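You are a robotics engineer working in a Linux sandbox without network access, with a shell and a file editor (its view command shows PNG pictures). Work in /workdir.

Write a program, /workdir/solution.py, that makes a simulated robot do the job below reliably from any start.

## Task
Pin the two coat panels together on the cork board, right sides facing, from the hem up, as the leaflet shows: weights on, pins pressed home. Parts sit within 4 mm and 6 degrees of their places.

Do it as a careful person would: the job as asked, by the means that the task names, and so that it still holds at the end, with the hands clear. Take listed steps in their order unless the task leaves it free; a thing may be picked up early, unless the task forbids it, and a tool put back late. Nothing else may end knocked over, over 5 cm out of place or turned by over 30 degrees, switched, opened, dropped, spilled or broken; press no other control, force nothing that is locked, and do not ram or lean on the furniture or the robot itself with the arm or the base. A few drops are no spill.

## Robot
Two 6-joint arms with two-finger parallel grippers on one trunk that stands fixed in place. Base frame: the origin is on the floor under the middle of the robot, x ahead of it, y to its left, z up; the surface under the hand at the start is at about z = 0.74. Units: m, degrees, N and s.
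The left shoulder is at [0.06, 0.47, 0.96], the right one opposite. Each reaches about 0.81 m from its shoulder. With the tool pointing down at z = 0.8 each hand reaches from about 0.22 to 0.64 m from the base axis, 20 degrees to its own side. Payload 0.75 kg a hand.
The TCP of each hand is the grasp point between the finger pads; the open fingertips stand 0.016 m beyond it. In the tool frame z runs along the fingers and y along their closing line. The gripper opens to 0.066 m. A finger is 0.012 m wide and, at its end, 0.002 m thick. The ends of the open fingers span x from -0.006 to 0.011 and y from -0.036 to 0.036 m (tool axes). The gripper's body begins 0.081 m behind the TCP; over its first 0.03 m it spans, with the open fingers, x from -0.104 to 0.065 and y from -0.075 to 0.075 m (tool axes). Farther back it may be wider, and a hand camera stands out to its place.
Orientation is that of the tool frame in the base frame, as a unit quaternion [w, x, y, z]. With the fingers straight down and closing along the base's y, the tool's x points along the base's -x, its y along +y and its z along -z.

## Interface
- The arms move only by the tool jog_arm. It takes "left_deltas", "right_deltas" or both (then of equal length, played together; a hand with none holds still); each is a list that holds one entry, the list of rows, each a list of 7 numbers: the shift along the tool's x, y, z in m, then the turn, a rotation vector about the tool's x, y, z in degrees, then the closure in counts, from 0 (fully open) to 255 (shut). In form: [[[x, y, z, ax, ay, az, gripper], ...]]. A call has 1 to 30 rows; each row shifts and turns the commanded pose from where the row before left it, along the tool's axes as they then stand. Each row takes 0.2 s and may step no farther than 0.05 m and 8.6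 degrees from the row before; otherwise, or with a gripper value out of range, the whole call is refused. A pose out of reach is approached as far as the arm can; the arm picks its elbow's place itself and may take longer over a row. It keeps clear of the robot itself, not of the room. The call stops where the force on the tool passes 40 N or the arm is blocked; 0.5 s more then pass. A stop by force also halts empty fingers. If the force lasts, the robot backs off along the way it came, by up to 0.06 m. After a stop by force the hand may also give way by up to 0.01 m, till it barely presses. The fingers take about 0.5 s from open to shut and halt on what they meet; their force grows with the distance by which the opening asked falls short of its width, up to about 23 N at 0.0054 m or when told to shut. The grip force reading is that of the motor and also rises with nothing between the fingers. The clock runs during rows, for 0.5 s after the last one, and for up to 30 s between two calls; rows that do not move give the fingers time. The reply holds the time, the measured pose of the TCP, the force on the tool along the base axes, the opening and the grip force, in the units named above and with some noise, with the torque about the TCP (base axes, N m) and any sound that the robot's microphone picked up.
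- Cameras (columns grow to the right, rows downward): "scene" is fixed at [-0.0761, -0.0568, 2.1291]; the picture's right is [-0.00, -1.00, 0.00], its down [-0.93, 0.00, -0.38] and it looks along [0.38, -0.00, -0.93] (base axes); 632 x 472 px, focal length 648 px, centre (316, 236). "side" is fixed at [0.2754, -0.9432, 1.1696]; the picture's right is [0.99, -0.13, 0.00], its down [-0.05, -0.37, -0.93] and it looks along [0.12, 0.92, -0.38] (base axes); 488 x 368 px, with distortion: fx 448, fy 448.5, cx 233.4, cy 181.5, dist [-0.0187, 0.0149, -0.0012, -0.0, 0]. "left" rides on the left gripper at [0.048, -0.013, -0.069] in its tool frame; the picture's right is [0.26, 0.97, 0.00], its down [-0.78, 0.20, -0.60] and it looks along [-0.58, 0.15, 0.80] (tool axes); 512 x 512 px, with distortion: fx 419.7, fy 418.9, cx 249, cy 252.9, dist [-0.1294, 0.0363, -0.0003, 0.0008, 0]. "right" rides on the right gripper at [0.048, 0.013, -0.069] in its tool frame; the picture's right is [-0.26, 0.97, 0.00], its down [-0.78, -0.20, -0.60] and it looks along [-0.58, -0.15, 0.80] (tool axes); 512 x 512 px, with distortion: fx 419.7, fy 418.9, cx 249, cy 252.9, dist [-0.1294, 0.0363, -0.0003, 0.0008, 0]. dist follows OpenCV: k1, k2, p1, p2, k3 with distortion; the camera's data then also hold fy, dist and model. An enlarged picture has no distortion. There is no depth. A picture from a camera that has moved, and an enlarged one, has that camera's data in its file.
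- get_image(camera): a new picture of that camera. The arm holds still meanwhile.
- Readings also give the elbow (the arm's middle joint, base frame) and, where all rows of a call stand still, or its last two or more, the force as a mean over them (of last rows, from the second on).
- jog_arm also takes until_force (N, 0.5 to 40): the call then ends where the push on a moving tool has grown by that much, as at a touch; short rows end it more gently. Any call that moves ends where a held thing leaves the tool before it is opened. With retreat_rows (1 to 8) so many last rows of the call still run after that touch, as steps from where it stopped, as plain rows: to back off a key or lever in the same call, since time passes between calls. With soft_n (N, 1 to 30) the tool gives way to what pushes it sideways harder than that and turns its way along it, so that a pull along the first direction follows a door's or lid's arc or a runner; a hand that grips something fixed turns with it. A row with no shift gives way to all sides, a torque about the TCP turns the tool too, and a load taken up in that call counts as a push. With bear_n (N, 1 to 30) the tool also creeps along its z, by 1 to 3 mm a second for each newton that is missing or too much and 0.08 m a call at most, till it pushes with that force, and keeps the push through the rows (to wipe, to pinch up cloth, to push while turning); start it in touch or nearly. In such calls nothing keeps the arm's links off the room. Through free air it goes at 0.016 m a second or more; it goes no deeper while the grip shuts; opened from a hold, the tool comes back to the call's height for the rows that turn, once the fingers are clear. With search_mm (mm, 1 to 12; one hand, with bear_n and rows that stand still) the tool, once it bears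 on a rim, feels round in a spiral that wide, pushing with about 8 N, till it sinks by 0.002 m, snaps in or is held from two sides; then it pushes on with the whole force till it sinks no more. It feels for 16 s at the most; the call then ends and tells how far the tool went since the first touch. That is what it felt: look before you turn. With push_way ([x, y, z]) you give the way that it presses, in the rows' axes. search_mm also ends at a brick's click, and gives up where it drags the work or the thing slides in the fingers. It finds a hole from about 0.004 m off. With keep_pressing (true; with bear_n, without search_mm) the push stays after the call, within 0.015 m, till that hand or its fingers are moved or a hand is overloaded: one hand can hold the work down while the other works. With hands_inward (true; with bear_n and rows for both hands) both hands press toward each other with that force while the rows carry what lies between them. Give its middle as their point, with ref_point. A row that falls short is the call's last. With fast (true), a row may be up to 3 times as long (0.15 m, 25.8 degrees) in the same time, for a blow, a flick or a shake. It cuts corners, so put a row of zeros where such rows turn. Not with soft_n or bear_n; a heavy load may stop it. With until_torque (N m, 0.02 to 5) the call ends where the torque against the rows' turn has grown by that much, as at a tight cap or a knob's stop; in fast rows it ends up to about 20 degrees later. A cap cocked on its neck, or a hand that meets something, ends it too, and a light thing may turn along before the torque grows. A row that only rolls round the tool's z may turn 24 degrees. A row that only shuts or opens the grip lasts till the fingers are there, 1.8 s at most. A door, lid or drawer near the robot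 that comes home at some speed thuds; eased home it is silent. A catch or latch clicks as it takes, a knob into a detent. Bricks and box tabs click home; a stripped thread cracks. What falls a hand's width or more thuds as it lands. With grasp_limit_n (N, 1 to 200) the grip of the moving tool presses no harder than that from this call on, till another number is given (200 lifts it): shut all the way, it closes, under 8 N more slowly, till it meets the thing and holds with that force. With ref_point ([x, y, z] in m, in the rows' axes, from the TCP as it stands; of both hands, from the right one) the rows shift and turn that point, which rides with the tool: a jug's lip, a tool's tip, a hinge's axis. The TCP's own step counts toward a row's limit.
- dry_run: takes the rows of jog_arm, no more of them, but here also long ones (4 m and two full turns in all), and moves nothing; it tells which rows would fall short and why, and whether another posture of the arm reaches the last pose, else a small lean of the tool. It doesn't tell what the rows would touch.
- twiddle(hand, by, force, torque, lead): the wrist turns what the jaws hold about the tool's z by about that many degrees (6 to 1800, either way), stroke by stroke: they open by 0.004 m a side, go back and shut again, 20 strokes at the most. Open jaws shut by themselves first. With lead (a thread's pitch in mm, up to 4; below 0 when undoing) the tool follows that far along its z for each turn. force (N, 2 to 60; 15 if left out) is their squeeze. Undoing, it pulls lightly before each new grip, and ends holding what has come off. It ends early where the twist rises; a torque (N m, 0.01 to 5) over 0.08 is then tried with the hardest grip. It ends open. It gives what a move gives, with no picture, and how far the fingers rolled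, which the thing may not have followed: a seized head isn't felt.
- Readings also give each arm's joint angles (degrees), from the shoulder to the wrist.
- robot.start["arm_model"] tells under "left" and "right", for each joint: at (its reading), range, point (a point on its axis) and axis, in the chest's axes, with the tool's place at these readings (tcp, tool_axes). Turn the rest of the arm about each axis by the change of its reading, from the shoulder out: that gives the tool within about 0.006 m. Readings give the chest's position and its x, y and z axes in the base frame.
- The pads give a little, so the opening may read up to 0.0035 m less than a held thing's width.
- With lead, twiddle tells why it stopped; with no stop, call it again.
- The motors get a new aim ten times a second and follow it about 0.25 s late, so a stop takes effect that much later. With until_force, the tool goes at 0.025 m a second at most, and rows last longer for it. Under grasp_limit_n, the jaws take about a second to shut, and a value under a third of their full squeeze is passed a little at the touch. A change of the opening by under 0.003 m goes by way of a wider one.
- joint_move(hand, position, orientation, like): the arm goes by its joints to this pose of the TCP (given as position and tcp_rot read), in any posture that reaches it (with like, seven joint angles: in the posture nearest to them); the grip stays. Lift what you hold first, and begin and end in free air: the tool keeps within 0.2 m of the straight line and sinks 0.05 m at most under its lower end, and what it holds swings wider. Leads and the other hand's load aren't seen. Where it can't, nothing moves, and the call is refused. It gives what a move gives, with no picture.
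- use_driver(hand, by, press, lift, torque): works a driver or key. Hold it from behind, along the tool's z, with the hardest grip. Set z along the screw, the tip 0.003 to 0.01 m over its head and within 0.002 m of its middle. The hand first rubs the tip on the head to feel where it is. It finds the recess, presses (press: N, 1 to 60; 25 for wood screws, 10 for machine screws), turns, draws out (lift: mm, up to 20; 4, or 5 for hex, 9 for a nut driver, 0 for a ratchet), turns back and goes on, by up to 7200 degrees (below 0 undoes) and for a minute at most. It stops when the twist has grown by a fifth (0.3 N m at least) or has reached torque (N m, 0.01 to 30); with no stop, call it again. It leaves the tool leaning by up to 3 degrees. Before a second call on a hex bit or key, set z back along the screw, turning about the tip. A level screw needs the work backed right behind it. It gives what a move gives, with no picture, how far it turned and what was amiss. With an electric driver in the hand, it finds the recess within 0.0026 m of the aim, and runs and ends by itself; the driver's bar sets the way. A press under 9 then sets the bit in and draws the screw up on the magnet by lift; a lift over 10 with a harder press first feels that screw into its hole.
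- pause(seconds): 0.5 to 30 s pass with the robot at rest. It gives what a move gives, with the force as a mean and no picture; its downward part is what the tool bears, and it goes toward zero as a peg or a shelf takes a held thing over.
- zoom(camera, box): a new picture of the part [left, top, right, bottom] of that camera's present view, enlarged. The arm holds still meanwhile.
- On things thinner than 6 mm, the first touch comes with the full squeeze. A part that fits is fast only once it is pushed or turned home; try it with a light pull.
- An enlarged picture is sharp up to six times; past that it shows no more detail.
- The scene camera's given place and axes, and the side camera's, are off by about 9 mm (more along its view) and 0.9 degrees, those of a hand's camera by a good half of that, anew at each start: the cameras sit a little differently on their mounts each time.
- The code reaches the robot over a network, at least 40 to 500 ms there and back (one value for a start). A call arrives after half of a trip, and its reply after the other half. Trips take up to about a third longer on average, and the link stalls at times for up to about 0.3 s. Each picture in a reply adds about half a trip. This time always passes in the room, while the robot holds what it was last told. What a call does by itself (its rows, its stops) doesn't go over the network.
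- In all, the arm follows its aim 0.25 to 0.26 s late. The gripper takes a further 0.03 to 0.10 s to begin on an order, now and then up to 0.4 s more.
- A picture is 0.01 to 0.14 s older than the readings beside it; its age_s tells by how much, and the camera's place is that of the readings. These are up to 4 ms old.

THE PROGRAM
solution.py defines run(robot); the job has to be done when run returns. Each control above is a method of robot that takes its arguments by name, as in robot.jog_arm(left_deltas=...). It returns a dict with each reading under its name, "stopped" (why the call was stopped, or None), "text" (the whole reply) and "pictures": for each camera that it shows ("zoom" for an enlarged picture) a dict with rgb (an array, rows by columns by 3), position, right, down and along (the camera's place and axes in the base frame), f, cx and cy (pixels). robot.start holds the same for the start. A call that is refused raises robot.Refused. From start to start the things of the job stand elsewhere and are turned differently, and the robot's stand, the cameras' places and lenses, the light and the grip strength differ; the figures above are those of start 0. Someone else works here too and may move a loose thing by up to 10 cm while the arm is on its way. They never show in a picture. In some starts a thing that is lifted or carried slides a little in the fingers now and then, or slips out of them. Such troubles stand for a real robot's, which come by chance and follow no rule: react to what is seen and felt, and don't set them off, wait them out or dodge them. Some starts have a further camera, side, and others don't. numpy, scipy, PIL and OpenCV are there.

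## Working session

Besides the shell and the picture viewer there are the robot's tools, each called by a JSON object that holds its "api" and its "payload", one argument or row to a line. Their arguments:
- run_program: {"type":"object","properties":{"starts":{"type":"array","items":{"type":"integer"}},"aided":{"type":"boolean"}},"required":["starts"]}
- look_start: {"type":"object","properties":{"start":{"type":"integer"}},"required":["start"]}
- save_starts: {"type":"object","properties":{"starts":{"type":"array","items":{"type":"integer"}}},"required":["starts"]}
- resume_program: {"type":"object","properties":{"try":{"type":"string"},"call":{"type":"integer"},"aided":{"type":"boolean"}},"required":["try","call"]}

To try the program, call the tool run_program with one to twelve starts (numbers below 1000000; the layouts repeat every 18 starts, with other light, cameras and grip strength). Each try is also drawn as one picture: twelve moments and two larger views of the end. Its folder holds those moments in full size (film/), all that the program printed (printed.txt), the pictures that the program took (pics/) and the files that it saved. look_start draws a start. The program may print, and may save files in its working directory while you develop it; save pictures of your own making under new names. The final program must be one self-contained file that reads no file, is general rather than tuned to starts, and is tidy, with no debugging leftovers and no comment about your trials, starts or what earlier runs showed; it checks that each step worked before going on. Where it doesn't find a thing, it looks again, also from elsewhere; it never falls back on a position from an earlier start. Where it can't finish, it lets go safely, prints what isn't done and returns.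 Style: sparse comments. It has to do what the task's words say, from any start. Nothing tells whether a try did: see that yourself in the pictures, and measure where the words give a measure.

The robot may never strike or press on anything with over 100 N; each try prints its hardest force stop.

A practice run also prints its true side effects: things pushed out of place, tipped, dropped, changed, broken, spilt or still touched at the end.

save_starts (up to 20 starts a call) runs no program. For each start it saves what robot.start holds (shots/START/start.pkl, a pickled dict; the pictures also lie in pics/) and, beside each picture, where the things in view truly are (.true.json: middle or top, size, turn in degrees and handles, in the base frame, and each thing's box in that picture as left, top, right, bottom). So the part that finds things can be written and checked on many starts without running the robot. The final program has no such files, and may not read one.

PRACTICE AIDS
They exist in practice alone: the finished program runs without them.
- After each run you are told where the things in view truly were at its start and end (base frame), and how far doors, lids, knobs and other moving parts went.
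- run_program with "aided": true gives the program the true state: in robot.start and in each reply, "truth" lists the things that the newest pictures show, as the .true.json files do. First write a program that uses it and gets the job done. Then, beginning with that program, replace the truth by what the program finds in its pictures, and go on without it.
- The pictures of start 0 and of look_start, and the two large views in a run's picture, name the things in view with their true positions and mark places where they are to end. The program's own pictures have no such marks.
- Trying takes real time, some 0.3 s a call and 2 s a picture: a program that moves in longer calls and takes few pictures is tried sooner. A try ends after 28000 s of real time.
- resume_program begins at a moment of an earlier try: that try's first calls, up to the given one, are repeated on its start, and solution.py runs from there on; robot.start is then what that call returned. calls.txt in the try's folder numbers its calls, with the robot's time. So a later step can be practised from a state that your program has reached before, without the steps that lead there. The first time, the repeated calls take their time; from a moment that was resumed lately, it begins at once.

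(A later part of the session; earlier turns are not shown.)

```bash
cd /workdir && cat src/d_vision.py src/e_room.py
```

```text
# ---------------------------------------------------------------- seeing

TEXEL = 0.0005
ON_TABLE = np.array([0.02, 0.02, 1e-5, 1e-5, 1e-5, 0.2])


def greenness(rgb):
    return (rgb[..., 1] - rgb[..., 0]) / (rgb[..., 1] + rgb[..., 0] + 10)


def plane(low, high, step, z):
    xs, ys = (np.arange(a, b + step / 2, step) for a, b in zip(low[:2], high[:2]))
    return lift(np.stack(np.meshgrid(xs, ys, indexing="ij"), -1), z)


def mosaic(views, points):
    """The colours of a raster of points as the views show them, and where any does."""
    total, weight = np.zeros(points.shape, np.float32), np.zeros(points.shape[:2], np.float32)
    step = norm(points[0, 1] - points[0, 0])
    for view in views:
        rows, columns = np.nonzero(view.shows(view.project(points[::8, ::8]), -30))
        if len(rows):
            part = tuple(slice(max(8 * i.min() - 8, 0), 8 * i.max() + 9) for i in (rows, columns))
            pixels = view.project(points[part])
            w = np.clip(np.minimum(pixels, view.size - 1 - pixels).min(-1), 0, 40) * view.clear(pixels)
            smooth = blur(view.rgb, max(0.3, 0.4 * step / view.pixel_size(points[part]).min()))
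            total[part] += sample(smooth, pixels) * w[..., None]
            weight[part] += w
    return total / np.maximum(weight, 1e-6)[..., None], weight > 0


def excerpt(views, spot, half, step=0.0004):
    """One small view of a spot, pieced together from enlarged pictures of the same camera."""
    pose = views[0].pose
    local = apply(inv(pose), spot)
    rgb, seen = mosaic(views, apply(pose, plane(local - half, local + half, step, local[2]).transpose(1, 0, 2)))
    cx, cy = (half - local[:2]) / step + 0.5
    view = View(dict(zip(("right", "down", "along", "position"), pose[:3].T), rgb=rgb, f=local[2] / step, cx=cx, cy=cy))
    view.mask = seen.astype(np.float32)
    return view


def detail(rgb, mask, limit):
    """Fine contrast, free of lighting, within a mask."""
    mask = cv2.erode(mask.astype(np.uint8), np.ones((5, 5))).astype(np.float32)
    level = np.log(rgb.mean(2) + 8) * mask
    fine, coarse = (blur(level, s) / (blur(mask, s) + 1e-4) for s in (0.8, 4))
    return np.clip(fine - coarse, -limit, limit) * mask, mask


class Pattern:
    """A flat texture whose patches can be found again in pictures."""

    def __init__(self, texture, cells, green):
        self.texture, self.green = texture, green
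        self.cells = np.array([(i, j) for i in cells[0] for j in cells[1]])
        self.places = lift(self.cells * TEXEL)

    def match(self, view, pose, reach, least=0.45, half=16):
        """The patches that were found, and their pixels."""
        world = apply(pose, lift(self.cells * TEXEL))
        steepness = np.maximum(unit(view.pose[:3, 3] - world)[:, 2], 1e-3)
        chosen = np.nonzero(view.clear(view.project(world)) & (view.pixel_size(world) / steepness < 0.0016))[0]
        found, places, r = [], [], int(reach / TEXEL)
        if len(chosen):
            low, high = self.cells[chosen].min(0) - r - half, self.cells[chosen].max(0) + r + half
            rgb, mask = mosaic([view], apply(pose, plane(low * TEXEL, high * TEXEL, TEXEL, 0)))
            if self.green:
                mask &= greenness(blur(rgb, 1.5)) > 0.025
            image, mask = detail(rgb, mask, 0.06 if self.green else 0.25)
            for k in chosen:
                (i, j), (a, b) = self.cells[k] - low, self.cells[k] + np.array(self.texture.shape) // 2
                if mask[i - half:i + half, j - half:j + half].mean() < 0.75:
                    continue
                score = cv2.matchTemplate(image[i - r - half:i + r + half + 1, j - r - half:j + r + half + 1],
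                                          self.texture[a - half:a + half + 1, b - half:b + half + 1],
                                          cv2.TM_CCOEFF_NORMED)
                u, v = np.unravel_index(score.argmax(), score.shape)
                if score[u, v] > least and 0 < min(u, v) and max(u, v) < 2 * r:
                    found.append(k)
                    places.append(self.cells[k] - r + peaks(np.array([score[:, v], score[u]]))[0])
        return np.array(found, int), view.project(apply(pose, lift(np.reshape(places, (-1, 2)) * TEXEL)))


def grid_pattern():
    n, (a, b) = round(GRID / TEXEL), np.round(MAT[2] / TEXEL).astype(int)
    lines = np.zeros((2 * a + 1, 2 * b + 1), np.float32)
    lines[n:-n:n, n:-n] = lines[n:-n, n:-n:n] = 1
    return Pattern(blur(lines, 1) - blur(lines, 4), (range(n - a, a, n), range(n - b, b, n)), True)


def cork_pattern(views, board):
    rgb, seen = mosaic(views, apply(board, plane(BOARD[0], BOARD[2], TEXEL, 0)))
    return Pattern(detail(rgb, seen, 0.25)[0], (range(-260, 313, 38), range(-170, 171, 34)), False)


def camera_from(sightings, guess, prior, sigma):
    """A camera's pose from (view, points, pixels); also the inlier count and covariance."""
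    def residuals(x):
        return np.concatenate([(v.project(p, twisted(prior, x)) - px).ravel() for v, p, px in sightings]) / 0.4

    x, misfit, covariance = fit(residuals, twist_between(prior, guess), sigma)
    return twisted(prior, x), int((norm(misfit.reshape(-1, 2)) < 3).sum()), covariance


def consistent(view, points, pixels):
    """Which matches on one plane agree with each other."""
    if len(points) < 8:
        return np.zeros(len(points), bool)
    seen = view.ground(pixels, points[0, 2])
    inliers = cv2.findHomography(points[:, :2] * 1000, seen[:, :2] * 1000, cv2.RANSAC, 1.0)[1]
    return np.zeros(len(points), bool) if inliers is None else inliers.ravel() > 0


def find_shape(likeness, points, polygon, yaws, border=0.008):
    """Best (score, pose) of a polygon on a raster that is 1 on the thing and 0 off it."""
    step = norm(points[0, 1] - points[0, 0])
    n = int((norm(polygon).max() + border) / step) + 2
    padded = cv2.copyMakeBorder(likeness.astype(np.float32), n, n, n, n, cv2.BORDER_CONSTANT, value=0)
    best = -1, None
    for yaw in yaws:
        shape = np.zeros((2 * n + 1, 2 * n + 1), np.float32)
        corners = (polygon @ rot(Z, yaw)[:2, :2].T / step + n)[:, ::-1]
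        cv2.fillPoly(shape, [np.round(corners * 16).astype(np.int32)], 1, shift=4)
        ring = cv2.dilate(shape, np.ones((3, 3)), iterations=int(border / step)) - shape
        score = cv2.matchTemplate(padded, shape / shape.sum() - 0.6 * ring / ring.sum(), cv2.TM_CCORR)
        at = np.unravel_index(score.argmax(), score.shape)
        if score[at] > best[0]:
            best = score[at], frame(points[at], rot(Z, yaw))
    return best


def edges(view, points, normals, tangents, reach):
    """Going outward across an outline: the first clear edge's pixel, its normal, and if there is one."""
    middle = view.project(points)
    along = view.project(points + tangents) - middle
    across = unit(np.c_[along[:, 1], -along[:, 0]])
    scale = ((view.project(points + 1e-4 * normals) - middle) * across).sum(1) / 1e-4
    across *= np.sign(scale)[:, None]
    span = np.maximum(abs(scale) * reach, 2.5)
    steps = np.arange(-np.ceil(span.max()) - 2, np.ceil(span.max()) + 2.1, 0.5)
    lines = middle[:, None] + across[:, None] * steps[:, None]
    colours = np.mean([sample(view.soft, lines + k * along[:, None]) for k in np.linspace(-1, 1, 7)], 0)
    strength = norm(np.gradient(colours, axis=1)) * 2 / (colours.mean(2) + 40)
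    strength[abs(steps) > span[:, None] + 1] = 0
    inner = strength[:, 1:-1]
    crest = (inner >= strength[:, :-2]) & (inner > strength[:, 2:]) & (abs(steps[1:-1]) <= span[:, None])
    crest &= inner > np.maximum(0.4 * (inner * crest).max(1, keepdims=True), 0.035)
    first = crest.argmax(1)
    offset = steps[first] + 0.5 * peaks(strength[np.arange(len(first))[:, None], first[:, None] + np.arange(3)])[0]
    pixels = middle + across * offset[:, None]
    return pixels, across, crest.any(1) & view.clear(pixels)


def trace(views, outline, pose, sigma, reaches, prior=None):
    """Fits a thing's outline to the edges in the views, with doubts sigma along its own axes.

    Returns the pose, the share of the visible outline that fits, and the doubts that remain.
    """
    prior = pose if prior is None else prior
    x = twist_between(np.eye(4), inv(prior) @ pose)
    share, covariance = 0.0, np.diag(np.square(sigma))
    for reach in reaches:
        found, visible = [], 0
        for view in views:
            points, normals, tangents, slack = outline(apply(inv(pose), view.pose[:3, 3]), reach, pose)
            keep = view.clear(view.project(apply(pose, points)))
            if keep.sum() > 2:
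                world, turn = apply(pose, points[keep]), pose[:3, :3].T
                pixels, across, good = edges(view, world, normals[keep] @ turn, tangents[keep] @ turn, reach)
                noise = np.hypot(0.3, slack[keep] / view.pixel_size(world))
                found.append((view, points[keep][good], pixels[good], (across / noise[:, None])[good]))
                visible += keep.sum()
        if sum(len(f[1]) for f in found) < 8:
            return pose, 0.0, np.asarray(sigma)

        def residuals(t):
            at = prior @ twisted(np.eye(4), t)
            return np.concatenate([((v.project(apply(at, p)) - px) * n).sum(1) for v, p, px, n in found])

        x, misfit, covariance = fit(residuals, x, sigma, rounds=5)
        pose, share = prior @ twisted(np.eye(4), x), (abs(misfit) < 2.5).sum() / visible
    return pose, share, np.sqrt(np.diag(covariance))


def retrace(views, outline, poses, sigma, enough=0.8):
    """Traces from one guess after another, ever more widely, till the outline fits: (pose, share)."""
    best = poses[0], 0.0
    for reaches in (mm(1.5, 1), mm(3, 1.5, 1), mm(6, 3, 1.5, 1)):
        for guess in poses:
            pose, share, _ = trace(views, outline, guess, sigma, reaches)
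            if share > best[1] + 0.03:
                best = pose, share
            if share > enough:
                return trace(views, outline, pose, sigma, mm(1), guess)[:2]
    return best


def board_outline(eye, reach, pose):
    points, normals = walk(BOARD, 0.008)
    slack = np.where(((eye - points) * normals).sum(1) > 0, 0.002, 0.0004)
    if reach < 0.0045:
        dots, inward = rims(DOTS, 0.0049, 12)
        points, normals, slack = np.r_[points, dots], np.r_[normals, -inward], np.r_[slack, [0.00015] * len(dots)]
    return points, normals, np.cross(Z, normals) * np.clip(4 * slack, 0, 0.003)[:, None], slack


class Panel:
    def __init__(self, name, polygon, face_down):
        self.name, self.polygon, self.face_down = name, polygon, face_down
        self.seat = frame(Z * THICK * (face_down + 0.5))
        self.pose = None
        self.cover = None
        moments = cv2.moments((polygon * 1000).astype(np.float32))
        self.centre = mm(moments["m10"], moments["m01"], 0) / moments["m00"]

    def outline(self, eye, reach, pose):
        points, normals = walk(self.polygon, 0.004)
        top = np.sign(eye[2]) * THICK / 2
        wall = np.clip((unit(eye - points) * normals).sum(1), 0, 1)
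        points[:, 2] = np.where(wall > 0, 0, top)
        slack = 0.00025 + wall * THICK / 2
        if reach < 0.0025:
            rim, inward = rims(HOLES, 0.00205, 12)
            points, normals = np.r_[points, lift(rim, top)], np.r_[normals, inward]
            slack = np.r_[slack, [0.0001] * len(rim)]
        keep = np.ones(len(points), bool)
        if self.cover is not None and self.cover.pose is not None:
            keep = outside(self.cover.polygon, apply(inv(self.cover.pose) @ pose, points)) > reach + 0.001
        tangents = np.cross(Z, normals) * np.where(slack > 0.0002, 0.0018, 0.0003)[:, None]
        return points[keep], normals[keep], tangents[keep], slack[keep]

    def corners(self, margin=0.0):
        points, normals = walk(self.polygon, 0.01)
        return apply(self.pose, points + margin * normals)

    def sides(self, x):
        """Where the two long edges are at this distance along the panel."""
        return np.array([np.interp(x, *edge.T) for edge in
                         (self.polygon[:len(SEAM_EDGE)], self.polygon[len(SEAM_EDGE):][::-1])])

    def boxes(self):
        cuts = np.linspace(self.polygon[:, 0].min(), self.polygon[:, 0].max(), 9)
        return [box(self.pose, (a, min(self.sides(a)[0], self.sides(b)[0]), -THICK / 2),
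                    (b, max(self.sides(a)[1], self.sides(b)[1]), THICK / 2)) for a, b in zip(cuts, cuts[1:])]

    def grasps(self, side, depth):
        """Ways to hold the panel by its edges from one side: (cost, place, width, tool pose)."""
        flip = np.eye(3) if side > 0 else rot(X, 180)
        for x in np.arange(-0.08, 0.061, 0.02):
            edges = self.sides(x)
            slopes = np.degrees(np.arctan((self.sides(x + 0.005) - self.sides(x - 0.005)) / 0.01))
            if np.ptp(edges) < FULL_OPENING - 0.006:
                for turn in (0, 180):
                    for tilt in (-36, -20, 0, 20, 32, 42, 50):
                        rotation = lean(side * slopes.mean() + turn, tilt)
                        tool = frame(rotation=flip) @ reaching(flip @ (x, edges.mean(), 0), rotation, depth)
                        cost = ((x - self.centre[0]) / 0.06) ** 2 + (np.ptp(slopes) / 15) ** 2 + (tilt / 60) ** 2
                        yield cost, x, np.ptp(edges), tool


class Overhead:
    """The fixed camera, set against the mat."""

    def __init__(self, rig):
        self.rig = rig
        self.lens = View(rig.robot.start["pictures"]["scene"])
        self.grid = grid_pattern()
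        self.arms = []

    def picture(self, box=None):
        view = self.rig.picture("scene", box)
        view.pose = self.lens.pose
        view.hidden = [piece for arm in self.arms for piece in arm.silhouettes()]
        return view

    def look(self, points, times=5.0):
        """Enlarged pictures that together show all the points."""
        pixels = self.lens.project(np.reshape(points, (-1, 3)))
        pixels, size = pixels[self.lens.shows(pixels)], self.lens.size / times - 8

        def strips(part, axis):
            if not len(part):
                return []
            along = part[:, axis] - part[:, axis].min()
            index = (along * (along.max() // size[axis] + 1) / (along.max() + 1e-6)).astype(int)
            return [part[index == k] for k in np.unique(index)]

        tiles = min(([tile for strip in strips(pixels, a) for tile in strips(strip, 1 - a)] for a in (0, 1)), key=len)
        return [self.picture(zoom_box(self.lens, np.r_[tile - 4, tile + 4], self.lens.size[0] / 6)) for tile in tiles]

    def find_mat(self):
        """Sets the camera against the mat; returns the mat's pose in the base frame and close views."""
        view = self.rig.picture("scene")
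        points = plane((0.05, -0.85), (1.0, 0.85), 0.005, MAT_ABOVE_FLOOR)
        green = (greenness(mosaic([view], points)[0]) > 0.04).astype(np.uint8)
        green = cv2.morphologyEx(cv2.morphologyEx(green, cv2.MORPH_OPEN, np.ones((3, 3))),
                                 cv2.MORPH_CLOSE, np.ones((9, 9)))
        score, mat = find_shape(green, points, MAT, np.arange(-30, 30.1, 1), 0.016)
        if score < 0.3:
            raise Failure("the mat is not in sight")
        rim, normals = walk(MAT, 0.008)
        outline = rim, -normals, 0.003 * np.cross(Z, normals), np.full(len(rim), 0.002)
        view.soft = np.dstack([100 * np.clip(greenness(view.soft) / 0.08, 0, 1)] * 3)
        sloping = trace([view], lambda *_: outline, mat, [0.02] * 6, (0.02, 0.01, 0.006))[0]
        self.lens.pose = prior = inv(sloping) @ view.given
        views, grid = self.look(plane(*WORK_AREA, 0.005, 0), 4.0), self.grid
        for reach in (0.008, 0.004, 0.002):
            matches = [(v, *grid.match(v, np.eye(4), reach, 0.35, 18)) for v in views]
            self.lens.pose, count, _ = camera_from([(v, grid.places[k], px) for v, k, px in matches],
                                                   self.lens.pose, prior, [0.02] * 6)
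            for v in views:
                v.pose = self.lens.pose
        found = np.concatenate([k for _, k, _ in matches])
        log('mat', count, len(found), show(inv(prior) @ self.lens.pose))  # DBG
        if count < max(80, 0.75 * len(found)):
            raise Failure("the mat's grid is not clear")
        # The printed lines are not quite evenly spaced.
        off = np.concatenate([v.ground(px, 0) for v, _, px in matches]) - grid.places[found]
        for axis in (0, 1):
            for line in np.unique(grid.cells[:, axis]):
                on = (grid.cells[found, axis] == line) & (norm(off) < 0.001)
                if on.sum() > 2:
                    grid.places[grid.cells[:, axis] == line, axis] += np.median(off[on, axis])
        mat = view.given @ inv(self.lens.pose)
        return frame(lift(mat[:3, 3], MAT_ABOVE_FLOOR), rot(Z, heading(mat[:, 0]))), views


def find_board(views):
    points = plane(MAT[0] - 0.12, MAT[2] + 0.12, 0.004, CORK)
    rgb = mosaic(views, points)[0]
    cork = (greenness(rgb) < -0.09) & (rgb[..., 2] < 0.8 * rgb[..., 1])
    score, pose = find_shape(cork, points, BOARD, np.arange(-60, 61, 2))
    return pose if score > 0.3 else None


def find_panel(views, panel):
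    """Rough poses of a panel, either way up, best first."""
    coarse = plane(*WORK_AREA, 0.003, CORK)
    rgb = mosaic(views, coarse)[0]
    white = np.percentile(rgb[(abs(coarse[..., :2]) < MAT[2]).all(-1)], 98.5, axis=0)
    options = []
    for flip, colour in zip((np.eye(3), rot(X, 180)), (drab, pale) if panel.face_down else (pale, drab)):
        cloth = np.maximum(panel.polygon, (HEM_BAND if colour is pale else -1, -1)) @ flip[:2, :2]
        pose = find_shape(colour(rgb / white), coarse, cloth, np.arange(0, 360, 3))[1]
        corners = apply(pose, lift(cloth))
        fine = plane(corners.min(0) - 0.03, corners.max(0) + 0.03, 0.001, CORK)
        score, pose = find_shape(colour(blur(mosaic(views, fine)[0], 1) / white), fine, cloth,
                                 heading(pose[:, 0]) + np.arange(-3, 3.1, 0.5), 0.004)
        options.append((-score, pose @ frame(rotation=flip)))
    return [pose for _, pose in ranked(options)]


def pale(rgb):
    return np.clip((rgb[..., 2] - 0.6) / 0.25, 0, 1)


def drab(rgb):
    return (abs(greenness(rgb) + 0.03) < 0.05) & (rgb[..., 1] > 0.3) & (rgb[..., 2] < 0.62)


# ---------------------------------------------------------------- obstacles

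def box(pose, low, high, rounding=0.0):
    low, high = np.array(low, float), np.array(high, float)
    return inv(pose @ frame((low + high) / 2)), (high - low) / 2 - rounding, rounding


def slab(pose, polygon, top, bottom=-0.1):
    return box(pose, [*polygon.min(0)[:2], bottom], [*polygon.max(0)[:2], top])


class Room:
    """Rounded boxes to keep clear of."""

    def __init__(self, boxes):
        self.poses, self.halves, self.roundings = (np.array(part) for part in zip(*boxes))

    def gaps(self, points):
        beyond = abs(np.einsum("bij,pj->pbi", self.poses[:, :3, :3], points) + self.poses[:, :3, 3]) - self.halves
        return (norm(np.maximum(beyond, 0)) + np.minimum(beyond.max(-1), 0) - self.roundings).min(1)

    def gap(self, points):
        return self.gaps(points).min()

    def cast(self, points, ways):
        """How far rays go before they meet a box."""
        local = np.einsum("bij,pj->pbi", self.poses[:, :3, :3], points) + self.poses[:, :3, 3]
        way = np.einsum("bij,pj->pbi", self.poses[:, :3, :3], np.atleast_2d(ways)) + 1e-9
        size = (self.halves + self.roundings[:, None]) * np.sign(way)
        enter, leave = np.maximum((-size - local) / way, 0).max(-1), ((size - local) / way).min(-1)
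        return np.where(enter < leave, enter, np.inf).min(1)

    def floor(self, points):
        """The height of what lies under each point."""
        return np.maximum(0.05 - self.cast(lift(points, 0.05), -Z), TABLE)

    def resting(self, panel, pose):
        """The pose that a panel takes when it sinks on what is under it."""
        x = np.arange(-0.138, 0.145, 0.005)
        inside = np.concatenate([np.c_[x, np.array([k, 1 - k]) @ panel.sides(x)] for k in (0.08, 0.36, 0.64, 0.92)])
        points, middle = apply(pose, lift(inside)), apply(pose, panel.centre)
        a, b, height = linprog(Z, -lift(points - middle, 1.0), -self.floor(points), bounds=(-0.5, 0.5)).x
        normal = unit(np.array([-a, -b, 1])) * np.sign(pose[2, 2])
        return placing(panel.centre, lift(middle, height + THICK / 2), swing(pose[:3, 2], normal) @ pose[:3, :3])


def furniture(board, stand):
    here = np.eye(4)
    boxes = [slab(here, 3 * MAT, TABLE), slab(here, MAT, 0), slab(here, BLOCK, BLOCK_TOP),
             slab(here, LEAFLET, 0.28), slab(here, rectangle(0.22, 0.6, 0.3, 0.8), 0.1),
             slab(stand, rectangle(-0.5, BENCH_EDGE, -2, 2), BENCH_TOP, -1),
             slab(board, BOARD, 0), slab(board, RAIL, RAIL_TOP)]
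    boxes += [slab(here, rest, REST_TOP) for rest in RESTS]
    return boxes + [slab(board, circle(stop, STOP_RADIUS), RAIL_TOP) for stop in STOPS]


def crowding(room, pose, opening, rise=0.03 * Z):
    """Grows as the hand comes near things on its way to a pose; infinite if it would hit them."""
    fingers, body = (apply(pose, points) for points in hand_points(opening))
    above = fingers[:, 2] - fingers[:, 2].min()
    near = room.gaps(fingers)
    wanted = np.minimum(0.004, above + 0.0005)
    way = min(room.gap(fingers + unit(rise) * up) for up in (0.004, 0.009, 0.016))
    lack = max((wanted - near).max(), 0.003 - way, (0.012 - room.gap(body)) / 3, 0)
    return np.inf if lack > 0.0033 or near.min() < -0.0006 else (lack / 0.002) ** 2
```

```bash
cd /workdir && cat src/e_turned.py src/f_job.py
```

```text
# ---------------------------------------------------------------- pins and weights

DRAWS = np.r_[np.zeros((1, 6)), np.random.default_rng(0).normal(size=(400, 6)) * np.linspace(0.2, 1.2, 400)[:, None]]


class Turned:
    """A thing that is round about its z axis. The profile runs from foot to top, as (radius, z)."""

    profile, creases, width = None, (), None

    def __init__(self, colour, pose=None):
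        self.colour, self.pose = colour, pose
        self.name = f"{colour} {type(self).__name__.lower()}"
        self.body = self.profile[self.profile[:, 0] > 0.002]
        self.radius = self.body[:, 0].max()
        self.surface = np.concatenate([lift(circle((0, 0), r), z) for r, z in self.body])

    def contour(self, eye):
        """The edges that are seen from a point: places, outward normals and tangents."""
        steps = np.diff(self.profile, axis=0)
        faces, parts = unit(steps)[:, ::-1] * (1, -1), []
        for k, (r, z) in enumerate(self.profile[1:-1], 1):
            out = lift(circle((0, 0), 1, int(r / 0.00013)))
            points = r * out + z * Z
            a, b = (n[0] * out + n[1] * Z for n in faces[k - 1:k + 1])
            below, above = (((eye - points) * n).sum(1, keepdims=True) for n in (a, b))
            rim = np.stack([points, unit(a * abs(above) + b * abs(below)), np.cross(Z, out)], 1)
            parts.append(rim[((below * above < 0) | (k in self.creases) & (below > 0))[:, 0]])
        for start, step, face in zip(self.profile, steps, faces):
            r, z = (start + np.outer(np.arange(0.0004, norm(step), 0.0008), unit(step))).T[..., None]
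            cosine = (r - face[1] / max(face[0], 1e-6) * (eye[2] - z)) / max(norm(eye[:2]), 1e-6)
            for side in (-1, 1):
                bearing = np.arctan2(eye[1], eye[0]) + side * np.arccos(np.clip(cosine, -1, 1))
                out = np.cos(bearing) * X + np.sin(bearing) * Y
                flank = np.stack([r * out + z * Z, face[0] * out + face[1] * Z, unit(step[0] * out + step[1] * Z)], 1)
                parts.append(flank[abs(cosine[:, 0]) < 1])
        points, normals, tangents = np.concatenate(parts).transpose(1, 0, 2)
        rays = (points + 0.0002 * normals)[:, None] + unit(eye - points)[:, None] * np.arange(0, 0.035, 0.001)[:, None]
        seen = (norm(rays[..., :2]) > np.interp(rays[..., 2], *self.profile.T[::-1])).all(1)
        return points[seen], normals[seen], tangents[seen]

    def match(self, view, room, pose, twists, width):
        """For small changes of a pose: how well the contour lies on edges and the colour within it.

        Also the number of the contour's points in view.
        """
        eye = view.pose[:3, 3]
        rim, _, tangents = self.contour(apply(inv(pose), eye))
        points = np.r_[rim, 0.75 * self.surface[::2]]
        world = apply(pose, points)
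        keep = view.clear(view.project(world)) & (room.cast(world + 0.001 * Z, unit(eye - world)) > 0.05)
        count = keep[:len(rim)].sum()
        if count < 10 or count == keep.sum():
            return np.zeros(len(twists)), np.zeros(len(twists)), 0
        points, pixels = points[keep], view.project(world[keep])
        along = view.project(apply(pose, (rim + 1e-4 * tangents)[keep[:len(rim)]])) - pixels[:count]
        slopes = [view.project(apply(pose @ twisted(np.eye(4), 1e-5 * e), points)) - pixels for e in np.eye(6)]
        pixels = pixels + np.tensordot(twists * 1e5, slopes, 1)
        field = view.grain(width / view.pixel_size(pose[:3, 3]))
        return (-np.tensordot(sample(field, pixels[:, :count]), doubled(along)) / count,
                self.likeness(sample(view.soft, pixels[:, count:])).mean(1), count)

    def snap(self, views, room, pose, sigma, widths):
        """The (evidence, pose) that fits best round a pose, with doubts sigma along its own axes."""
        prior, x, sigma = pose, np.zeros(6), np.maximum(sigma, 1e-6)
        spread, evidence = sigma, 0
        for width in widths:
            twists = DRAWS * spread
            doubt = 0.006 * (((x + twists) / sigma) ** 2).sum(1)
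            total = sum(0.0008 * count * (fitting + 0.4 * coloured - 0.7 - doubt) - 1e-6 * doubt
                        for fitting, coloured, count in (self.match(view, room, pose, twists, width) for view in views))
            x, evidence = x + twists[total.argmax()], total.max()
            pose = prior @ twisted(np.eye(4), x)
            spread = np.minimum(sigma, width * np.repeat([1, 0.6 / self.radius], 3))
        return evidence, pose

    def shown(self, view, room, pose):
        """Whether a view bears out that the thing has this pose."""
        fitting, coloured, count = self.match(view, room, pose, DRAWS * np.repeat([0.0004, 0], 3), 0.00035)
        log('   shown', self.name, fitting.max(), coloured[fitting.argmax()], count, show(pose), pose[:3, 2])  # DBG
        return fitting.max() > 0.42 and coloured[fitting.argmax()] > 0.55 and count > 25

    def spots(self, rgb, points):
        """Places on a raster that have the thing's colour and edges all round them."""
        r = self.radius / norm(points[0, 1] - points[0, 0])
        strength, n, enclosed = norm(grain(rgb, 1.0)), int(2 * r), 1
        for way in circle((0, 0), r, 8):
            ray = np.zeros((2 * n + 1, 2 * n + 1), np.uint8)
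            cv2.line(ray, *(np.round(n + k * way).astype(int).tolist() for k in (0.6, 1.9)), 1)
            enclosed = np.minimum(enclosed, cv2.dilate(strength, ray))
        score = blur(enclosed * self.likeness(rgb), 0.6 * r)
        tops = (score == ndimage.maximum_filter(score, int(3 * r))) & (score > 0.15)
        return points[tops][np.argsort(-score[tops])]

    def settle(self, view, room, spot, ray):
        """The best (evidence, pose) of all the ways that the thing may rest on a line through a spot."""
        found, results = [], []
        for level in np.unique(room.floor(np.r_[[spot[:2]], circle(spot, 0.015)]).round(3)):
            for rotation, height, sigma in self.stances():
                guess = frame(spot + ray * (level + height - spot[2]) / ray[2], rotation)
                found.append((*self.snap([view], room, guess, sigma, mm(1.2, 0.8)), sigma, level))
        for _, pose, sigma, level in sorted(found, key=lambda f: -f[0])[:12]:
            evidence, pose = self.snap([view], room, pose, sigma * np.repeat([0.5, 1], 3), mm(0.8, 0.5, 0.35))
            sunk = max(-room.gap(apply(pose, self.surface)) - 0.0015, 0)
            afloat = np.mean(room.floor(circle(pose[:3, 3], 0.5 * self.radius)) < level - 0.003)
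            results.append((evidence - 4 * sunk - 0.004 * afloat - 0.008 * (pose[2, 2] < -0.7), pose))
        return max(results, key=lambda result: result[0])

    def search(self, views, room, points, taken):
        """The poses of all such things on a raster, clearest first, but for those at places taken."""
        eye, results, found = views[0].pose[:3, 3], [], []
        for spot in self.spots(mosaic(views, points)[0], points):
            free = norm(np.cross(unit(spot - eye), taken - spot)).min() > self.radius
            if free and len(results) < 16 and room.floor([spot])[0] < 0.04:
                view = excerpt(views, spot, 0.018 + self.radius)
                results.append((*self.settle(view, room, spot, spot - eye), view))
        for evidence, pose, view in sorted(results, key=lambda result: -result[0]):
            apart = all(norm((pose - other)[:3, 3]) > 1.8 * self.radius for other in found)
            if evidence > 0.012 and apart and self.shown(view, room, pose):
                log('   seen', evidence * 1000)  # DBG
                found.append(pose)
        return found

    def grasp(self, cost, tilt, back, height):
        """A way to hold the thing by its flanks: (cost, width, tool pose on it)."""
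        return cost, self.width, placing(TIP - back * Z, height * Z, lean(0, tilt))

    def boxes(self):
        r, (low, high) = self.radius, self.body[[0, -1], 1]
        return [box(self.pose @ frame(rotation=rot(Z, yaw)), (-0.94 * r, -0.39 * r, low), (0.94 * r, 0.39 * r, high))
                for yaw in (0, 45, 90, 135)]


class Pin(Turned):
    profile = mm((0, -19), (0.6, -16.6), (0.6, -8.501), (5.95, -8.5), (5.95, -6.3), (4.8, -5), (4.8, 5.6),
                 (5.95, 7), (5.95, 8.4), (5.2, 9), (0, 9.001))
    width, point, foot = 0.011, -0.019 * Z, -0.009 * Z
    lying, standing = np.array([0.003, 0, 0.003, 0, 0.12, 0]), np.array([0.003, 0.003, 0, 0.04, 0.04, 0])

    def stances(self):
        for yaw in range(0, 360, 20):
            yield rot(Z, yaw) @ rot(X, 90), 0.0055, self.lying
        for turn in (0, 180):
            yield rot(X, turn), 0.009, self.standing

    def grasps(self, final):
        """Ways to hold a pin: for setting it, with the hand's camera on the needle's side, or else any."""
        for tilt in (38, 44, 49, 54, 57) if final else (-130, -110, -90, -70, -50, 50, 70, 90, 110, 130):
            shallow = (0.0044 - 0.005 * abs(np.cos(np.radians(tilt)))) / abs(np.sin(np.radians(tilt)))
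            cost = ((tilt - 49) / 12) ** 2 if final else ((abs(tilt) - 90) / 50) ** 2
            yield self.grasp(cost + 0.3, tilt, shallow, 0.0005)
            if abs(self.pose[2, 2]) > 0.7 and final:
                yield self.grasp(cost, tilt, 0.004, 0.002)
        for aside in () if final else mm(-4, 0, 4):
            yield 2.5, 0.018, placing(TIP, (aside, 0.0015, 0), rot(X, 90))

    def likeness(self, rgb):
        r, g, b = np.moveaxis(rgb, -1, 0)
        red = (greenness(rgb) < -0.07) & (r - g > 2.5 * (g - b))
        return red if self.colour == "red" else ~red & (greenness(rgb) < 0.025) & (b > 0.68 * r)


class Weight(Turned):
    profile = mm((0, -14.001), (15.5, -14), (15.7, -1.8), (14, -0.5), (7, 1), (7, 12), (9, 15), (6, 19), (0, 19.001))
    creases, width, foot = (6, 7), 0.032, -0.014 * Z

    def stances(self):
        yield np.eye(3), 0.014, np.array([0.003, 0.003, 0, 0, 0, 0])
        for (tilt, height), yaw in product(((25, 0.011), (104, 0.012)), range(0, 360, 30)):
            yield rot(Z, yaw) @ rot(X, tilt), height, np.array([0.003, 0.003, 0.001, 0.07, 0.07, 0])

    def grasps(self, final):
        for tilt in (-40, -20, 0, 20, 32, 42, 52):
            yield self.grasp((tilt / 50) ** 2, tilt, 0.004, -0.004)

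    def likeness(self, rgb):
        return (rgb[..., 2] < 0.55 * rgb[..., 1]) & (greenness(rgb) > -0.25)


# ---------------------------------------------------------------- the job

RISE = 0.04 * Z
SLACK = 0.007
TUCKED = np.array([-5, 100])
IN_HAND = np.array([0.002, 0.0004, 0.002, 0.02, 0.08, 0])


def lead_in(tool):
    """From where the hand comes to grip, so that its camera sees the thing ahead of the fingers."""
    return tool[:3, :3] @ mm(-4, 0, -28) + 0.01 * Z


class Job:
    def __init__(self, robot):
        self.rig = Rig(robot)
        self.left, self.right = self.arms = [Arm(self.rig, name) for name in ("left", "right")]
        self.overhead = Overhead(self.rig)
        self.wide, self.narrow = Panel("wide panel", WIDE, False), Panel("narrow panel", NARROW, True)
        self.wide.cover = self.narrow
        self.board = self.cork = None
        self.loose, self.placed = [], []

    def park(self, arm):
        q = np.array([arm.side * 58, -12, 112, 0, 70, 0.0])
        if abs(arm.q - q).max() > 5:
            self.travel(arm, q) if self.board is not None else arm.jump(q)

    def room(self, *ignored):
        things = [thing for thing in (self.wide, self.narrow, *self.loose, *self.placed)
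                  if thing not in ignored and thing.pose is not None]
        return Room(furniture(self.board, self.right.stand) + [b for thing in things for b in thing.boxes()])

    def travel(self, arm, goal, *ignored):
        """Goes to a posture, by way of higher ones if need be."""
        room, start = self.room(*ignored), arm.q
        points = np.concatenate([*hand_points(arm.opening), arm.load])

        def gaps(a, b):
            return [room.gap(apply(arm.pose_at(q), points)) for q in np.linspace(a, b, 3 + int(abs(a - b).max() / 4))]

        for part in (0, 0.15, 0.3, 0.5, 0.8):
            via = [q + part * np.r_[0, TUCKED - q[1:3], 0, 0, 0] for q in (start, goal)]
            across = gaps(*via)
            if min(across) > (0.02 if part else min(0.02, 0.8 * across[0], 0.8 * across[-1])):
                break
        for q in via * bool(part) + [goal]:
            arm.jump(q)

    def approach(self, arm, pose, *ignored, rise=RISE):
        self.travel(arm, *cheapest([arm.access(pose, rise)], f"get there with the {arm.name} hand"), *ignored)

    def only(self, arm=None):
        """Parks the arms, but for this one."""
        for other in self.arms:
            if other is not arm:
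                self.park(other)

    def survey(self):
        for arm in self.arms:
            self.park(arm)
        mat, views = self.overhead.find_mat()
        for arm in self.arms:
            arm.stand = inv(mat) @ arm.shoulder
        self.overhead.arms = self.arms
        self.board, share, _ = trace(views, board_outline, find_board(views), ON_TABLE, (0.008, 0.004, 0.0015))
        log('board', share, show(self.board))  # DBG
        self.cork = cork_pattern(views, self.board)
        for panel in (self.wide, self.narrow):
            panel.pose, share, _ = trace(views, panel.outline, shifted(find_panel(views, panel)[0], -0.001 * Z), ON_TABLE, (0.003, 0.0015, 0.001))
            log(panel.name, share, show(panel.pose))  # DBG
        return views

    def fix(self, arm):
        """Finds the hand camera's true pose from the cork and the mat, and recalibrates."""
        view, grid = arm.photo(), self.overhead.grid
        prior, sigma = view.pose, [0.03] * 3 + [0.1] * 3
        if arm.doubt_at(view.q) > 0.002:
            found, pixels = self.cork.match(view, self.board, 0.045)
            points = apply(self.board, self.cork.places[found])
            good = consistent(view, points, pixels)
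            if good.sum() < 10:
                return False
            view.pose = camera_from([(view, points[good], pixels[good])], prior, prior, sigma)[0]
        for reach in (0.006, 0.002):
            (a, on_cork), (b, on_mat) = self.cork.match(view, self.board, reach), grid.match(view, np.eye(4), reach, 0.4, 18)
            sightings = [(view, apply(self.board, self.cork.places[a]), on_cork), (view, grid.places[b], on_mat)]
            view.pose, count, covariance = camera_from(sightings, view.pose, prior, sigma)
        log('fix', arm.name, view.q.round(), len(a), len(b), count, 'doubt', round(arm.doubt_at(view.q) * 1000, 1), 'surprise', show(inv(prior) @ view.pose))  # DBG
        if count < max(12, 0.6 * (len(a) + len(b))):
            return False
        arm.calibrate(view.q, view.pose, covariance)
        return True

    def viewpoints(self, arm, targets):
        """Postures in which the hand camera looks at one of the targets from well above."""
        sight = arm.mount[:3, :3] @ unit(np.array([0, -0.3, 1]))
        options = []
        for target in targets:
            for yaw in range(-135, 136, 45):
                for tilt in (-30, 0, 30):
                    for bank in (-25, 0, 25):
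                        turn = lean(arm.bearing(target) + yaw, tilt) @ rot(X, bank)
                        ray = turn @ sight
                        pose = placing(arm.mount[:3, 3], target + ray * 0.17 / ray[2], turn)
                        q = arm.solve(pose)
                        if q is not None and ray[2] < -0.55 and abs(q[3]) < 75:
                            hand = apply(pose, np.concatenate(hand_points(FULL_OPENING)))
                            if hand[:, 2].min() > 0.075 and abs(hand[:, 0]).max() < 0.22:
                                options.append(q)
        return options

    def calibrate(self, arm):
        over_cork = self.viewpoints(arm, apply(self.board, mm((-70, 20 * arm.side, 0), (50, 20 * arm.side, 0))))
        over_mat = self.viewpoints(arm, [(x, arm.side * y, 0) for x in (-0.07, 0.07) for y in (0.25, 0.34)])
        for options, count in ((over_cork, 5), (over_cork + over_mat, 9)):
            for _ in range(2 * count):
                if len(arm.fixes) < count and options:
                    if arm.fixes:
                        k = np.argmax([arm.doubt_at(q) for q in options])
                    else:
                        k = np.argmin([abs(q[3]) + abs(q[5]) + abs(q[1] + q[2] + q[4] - 180) for q in options])
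                    arm.jump(options.pop(k))
                    self.fix(arm)
```

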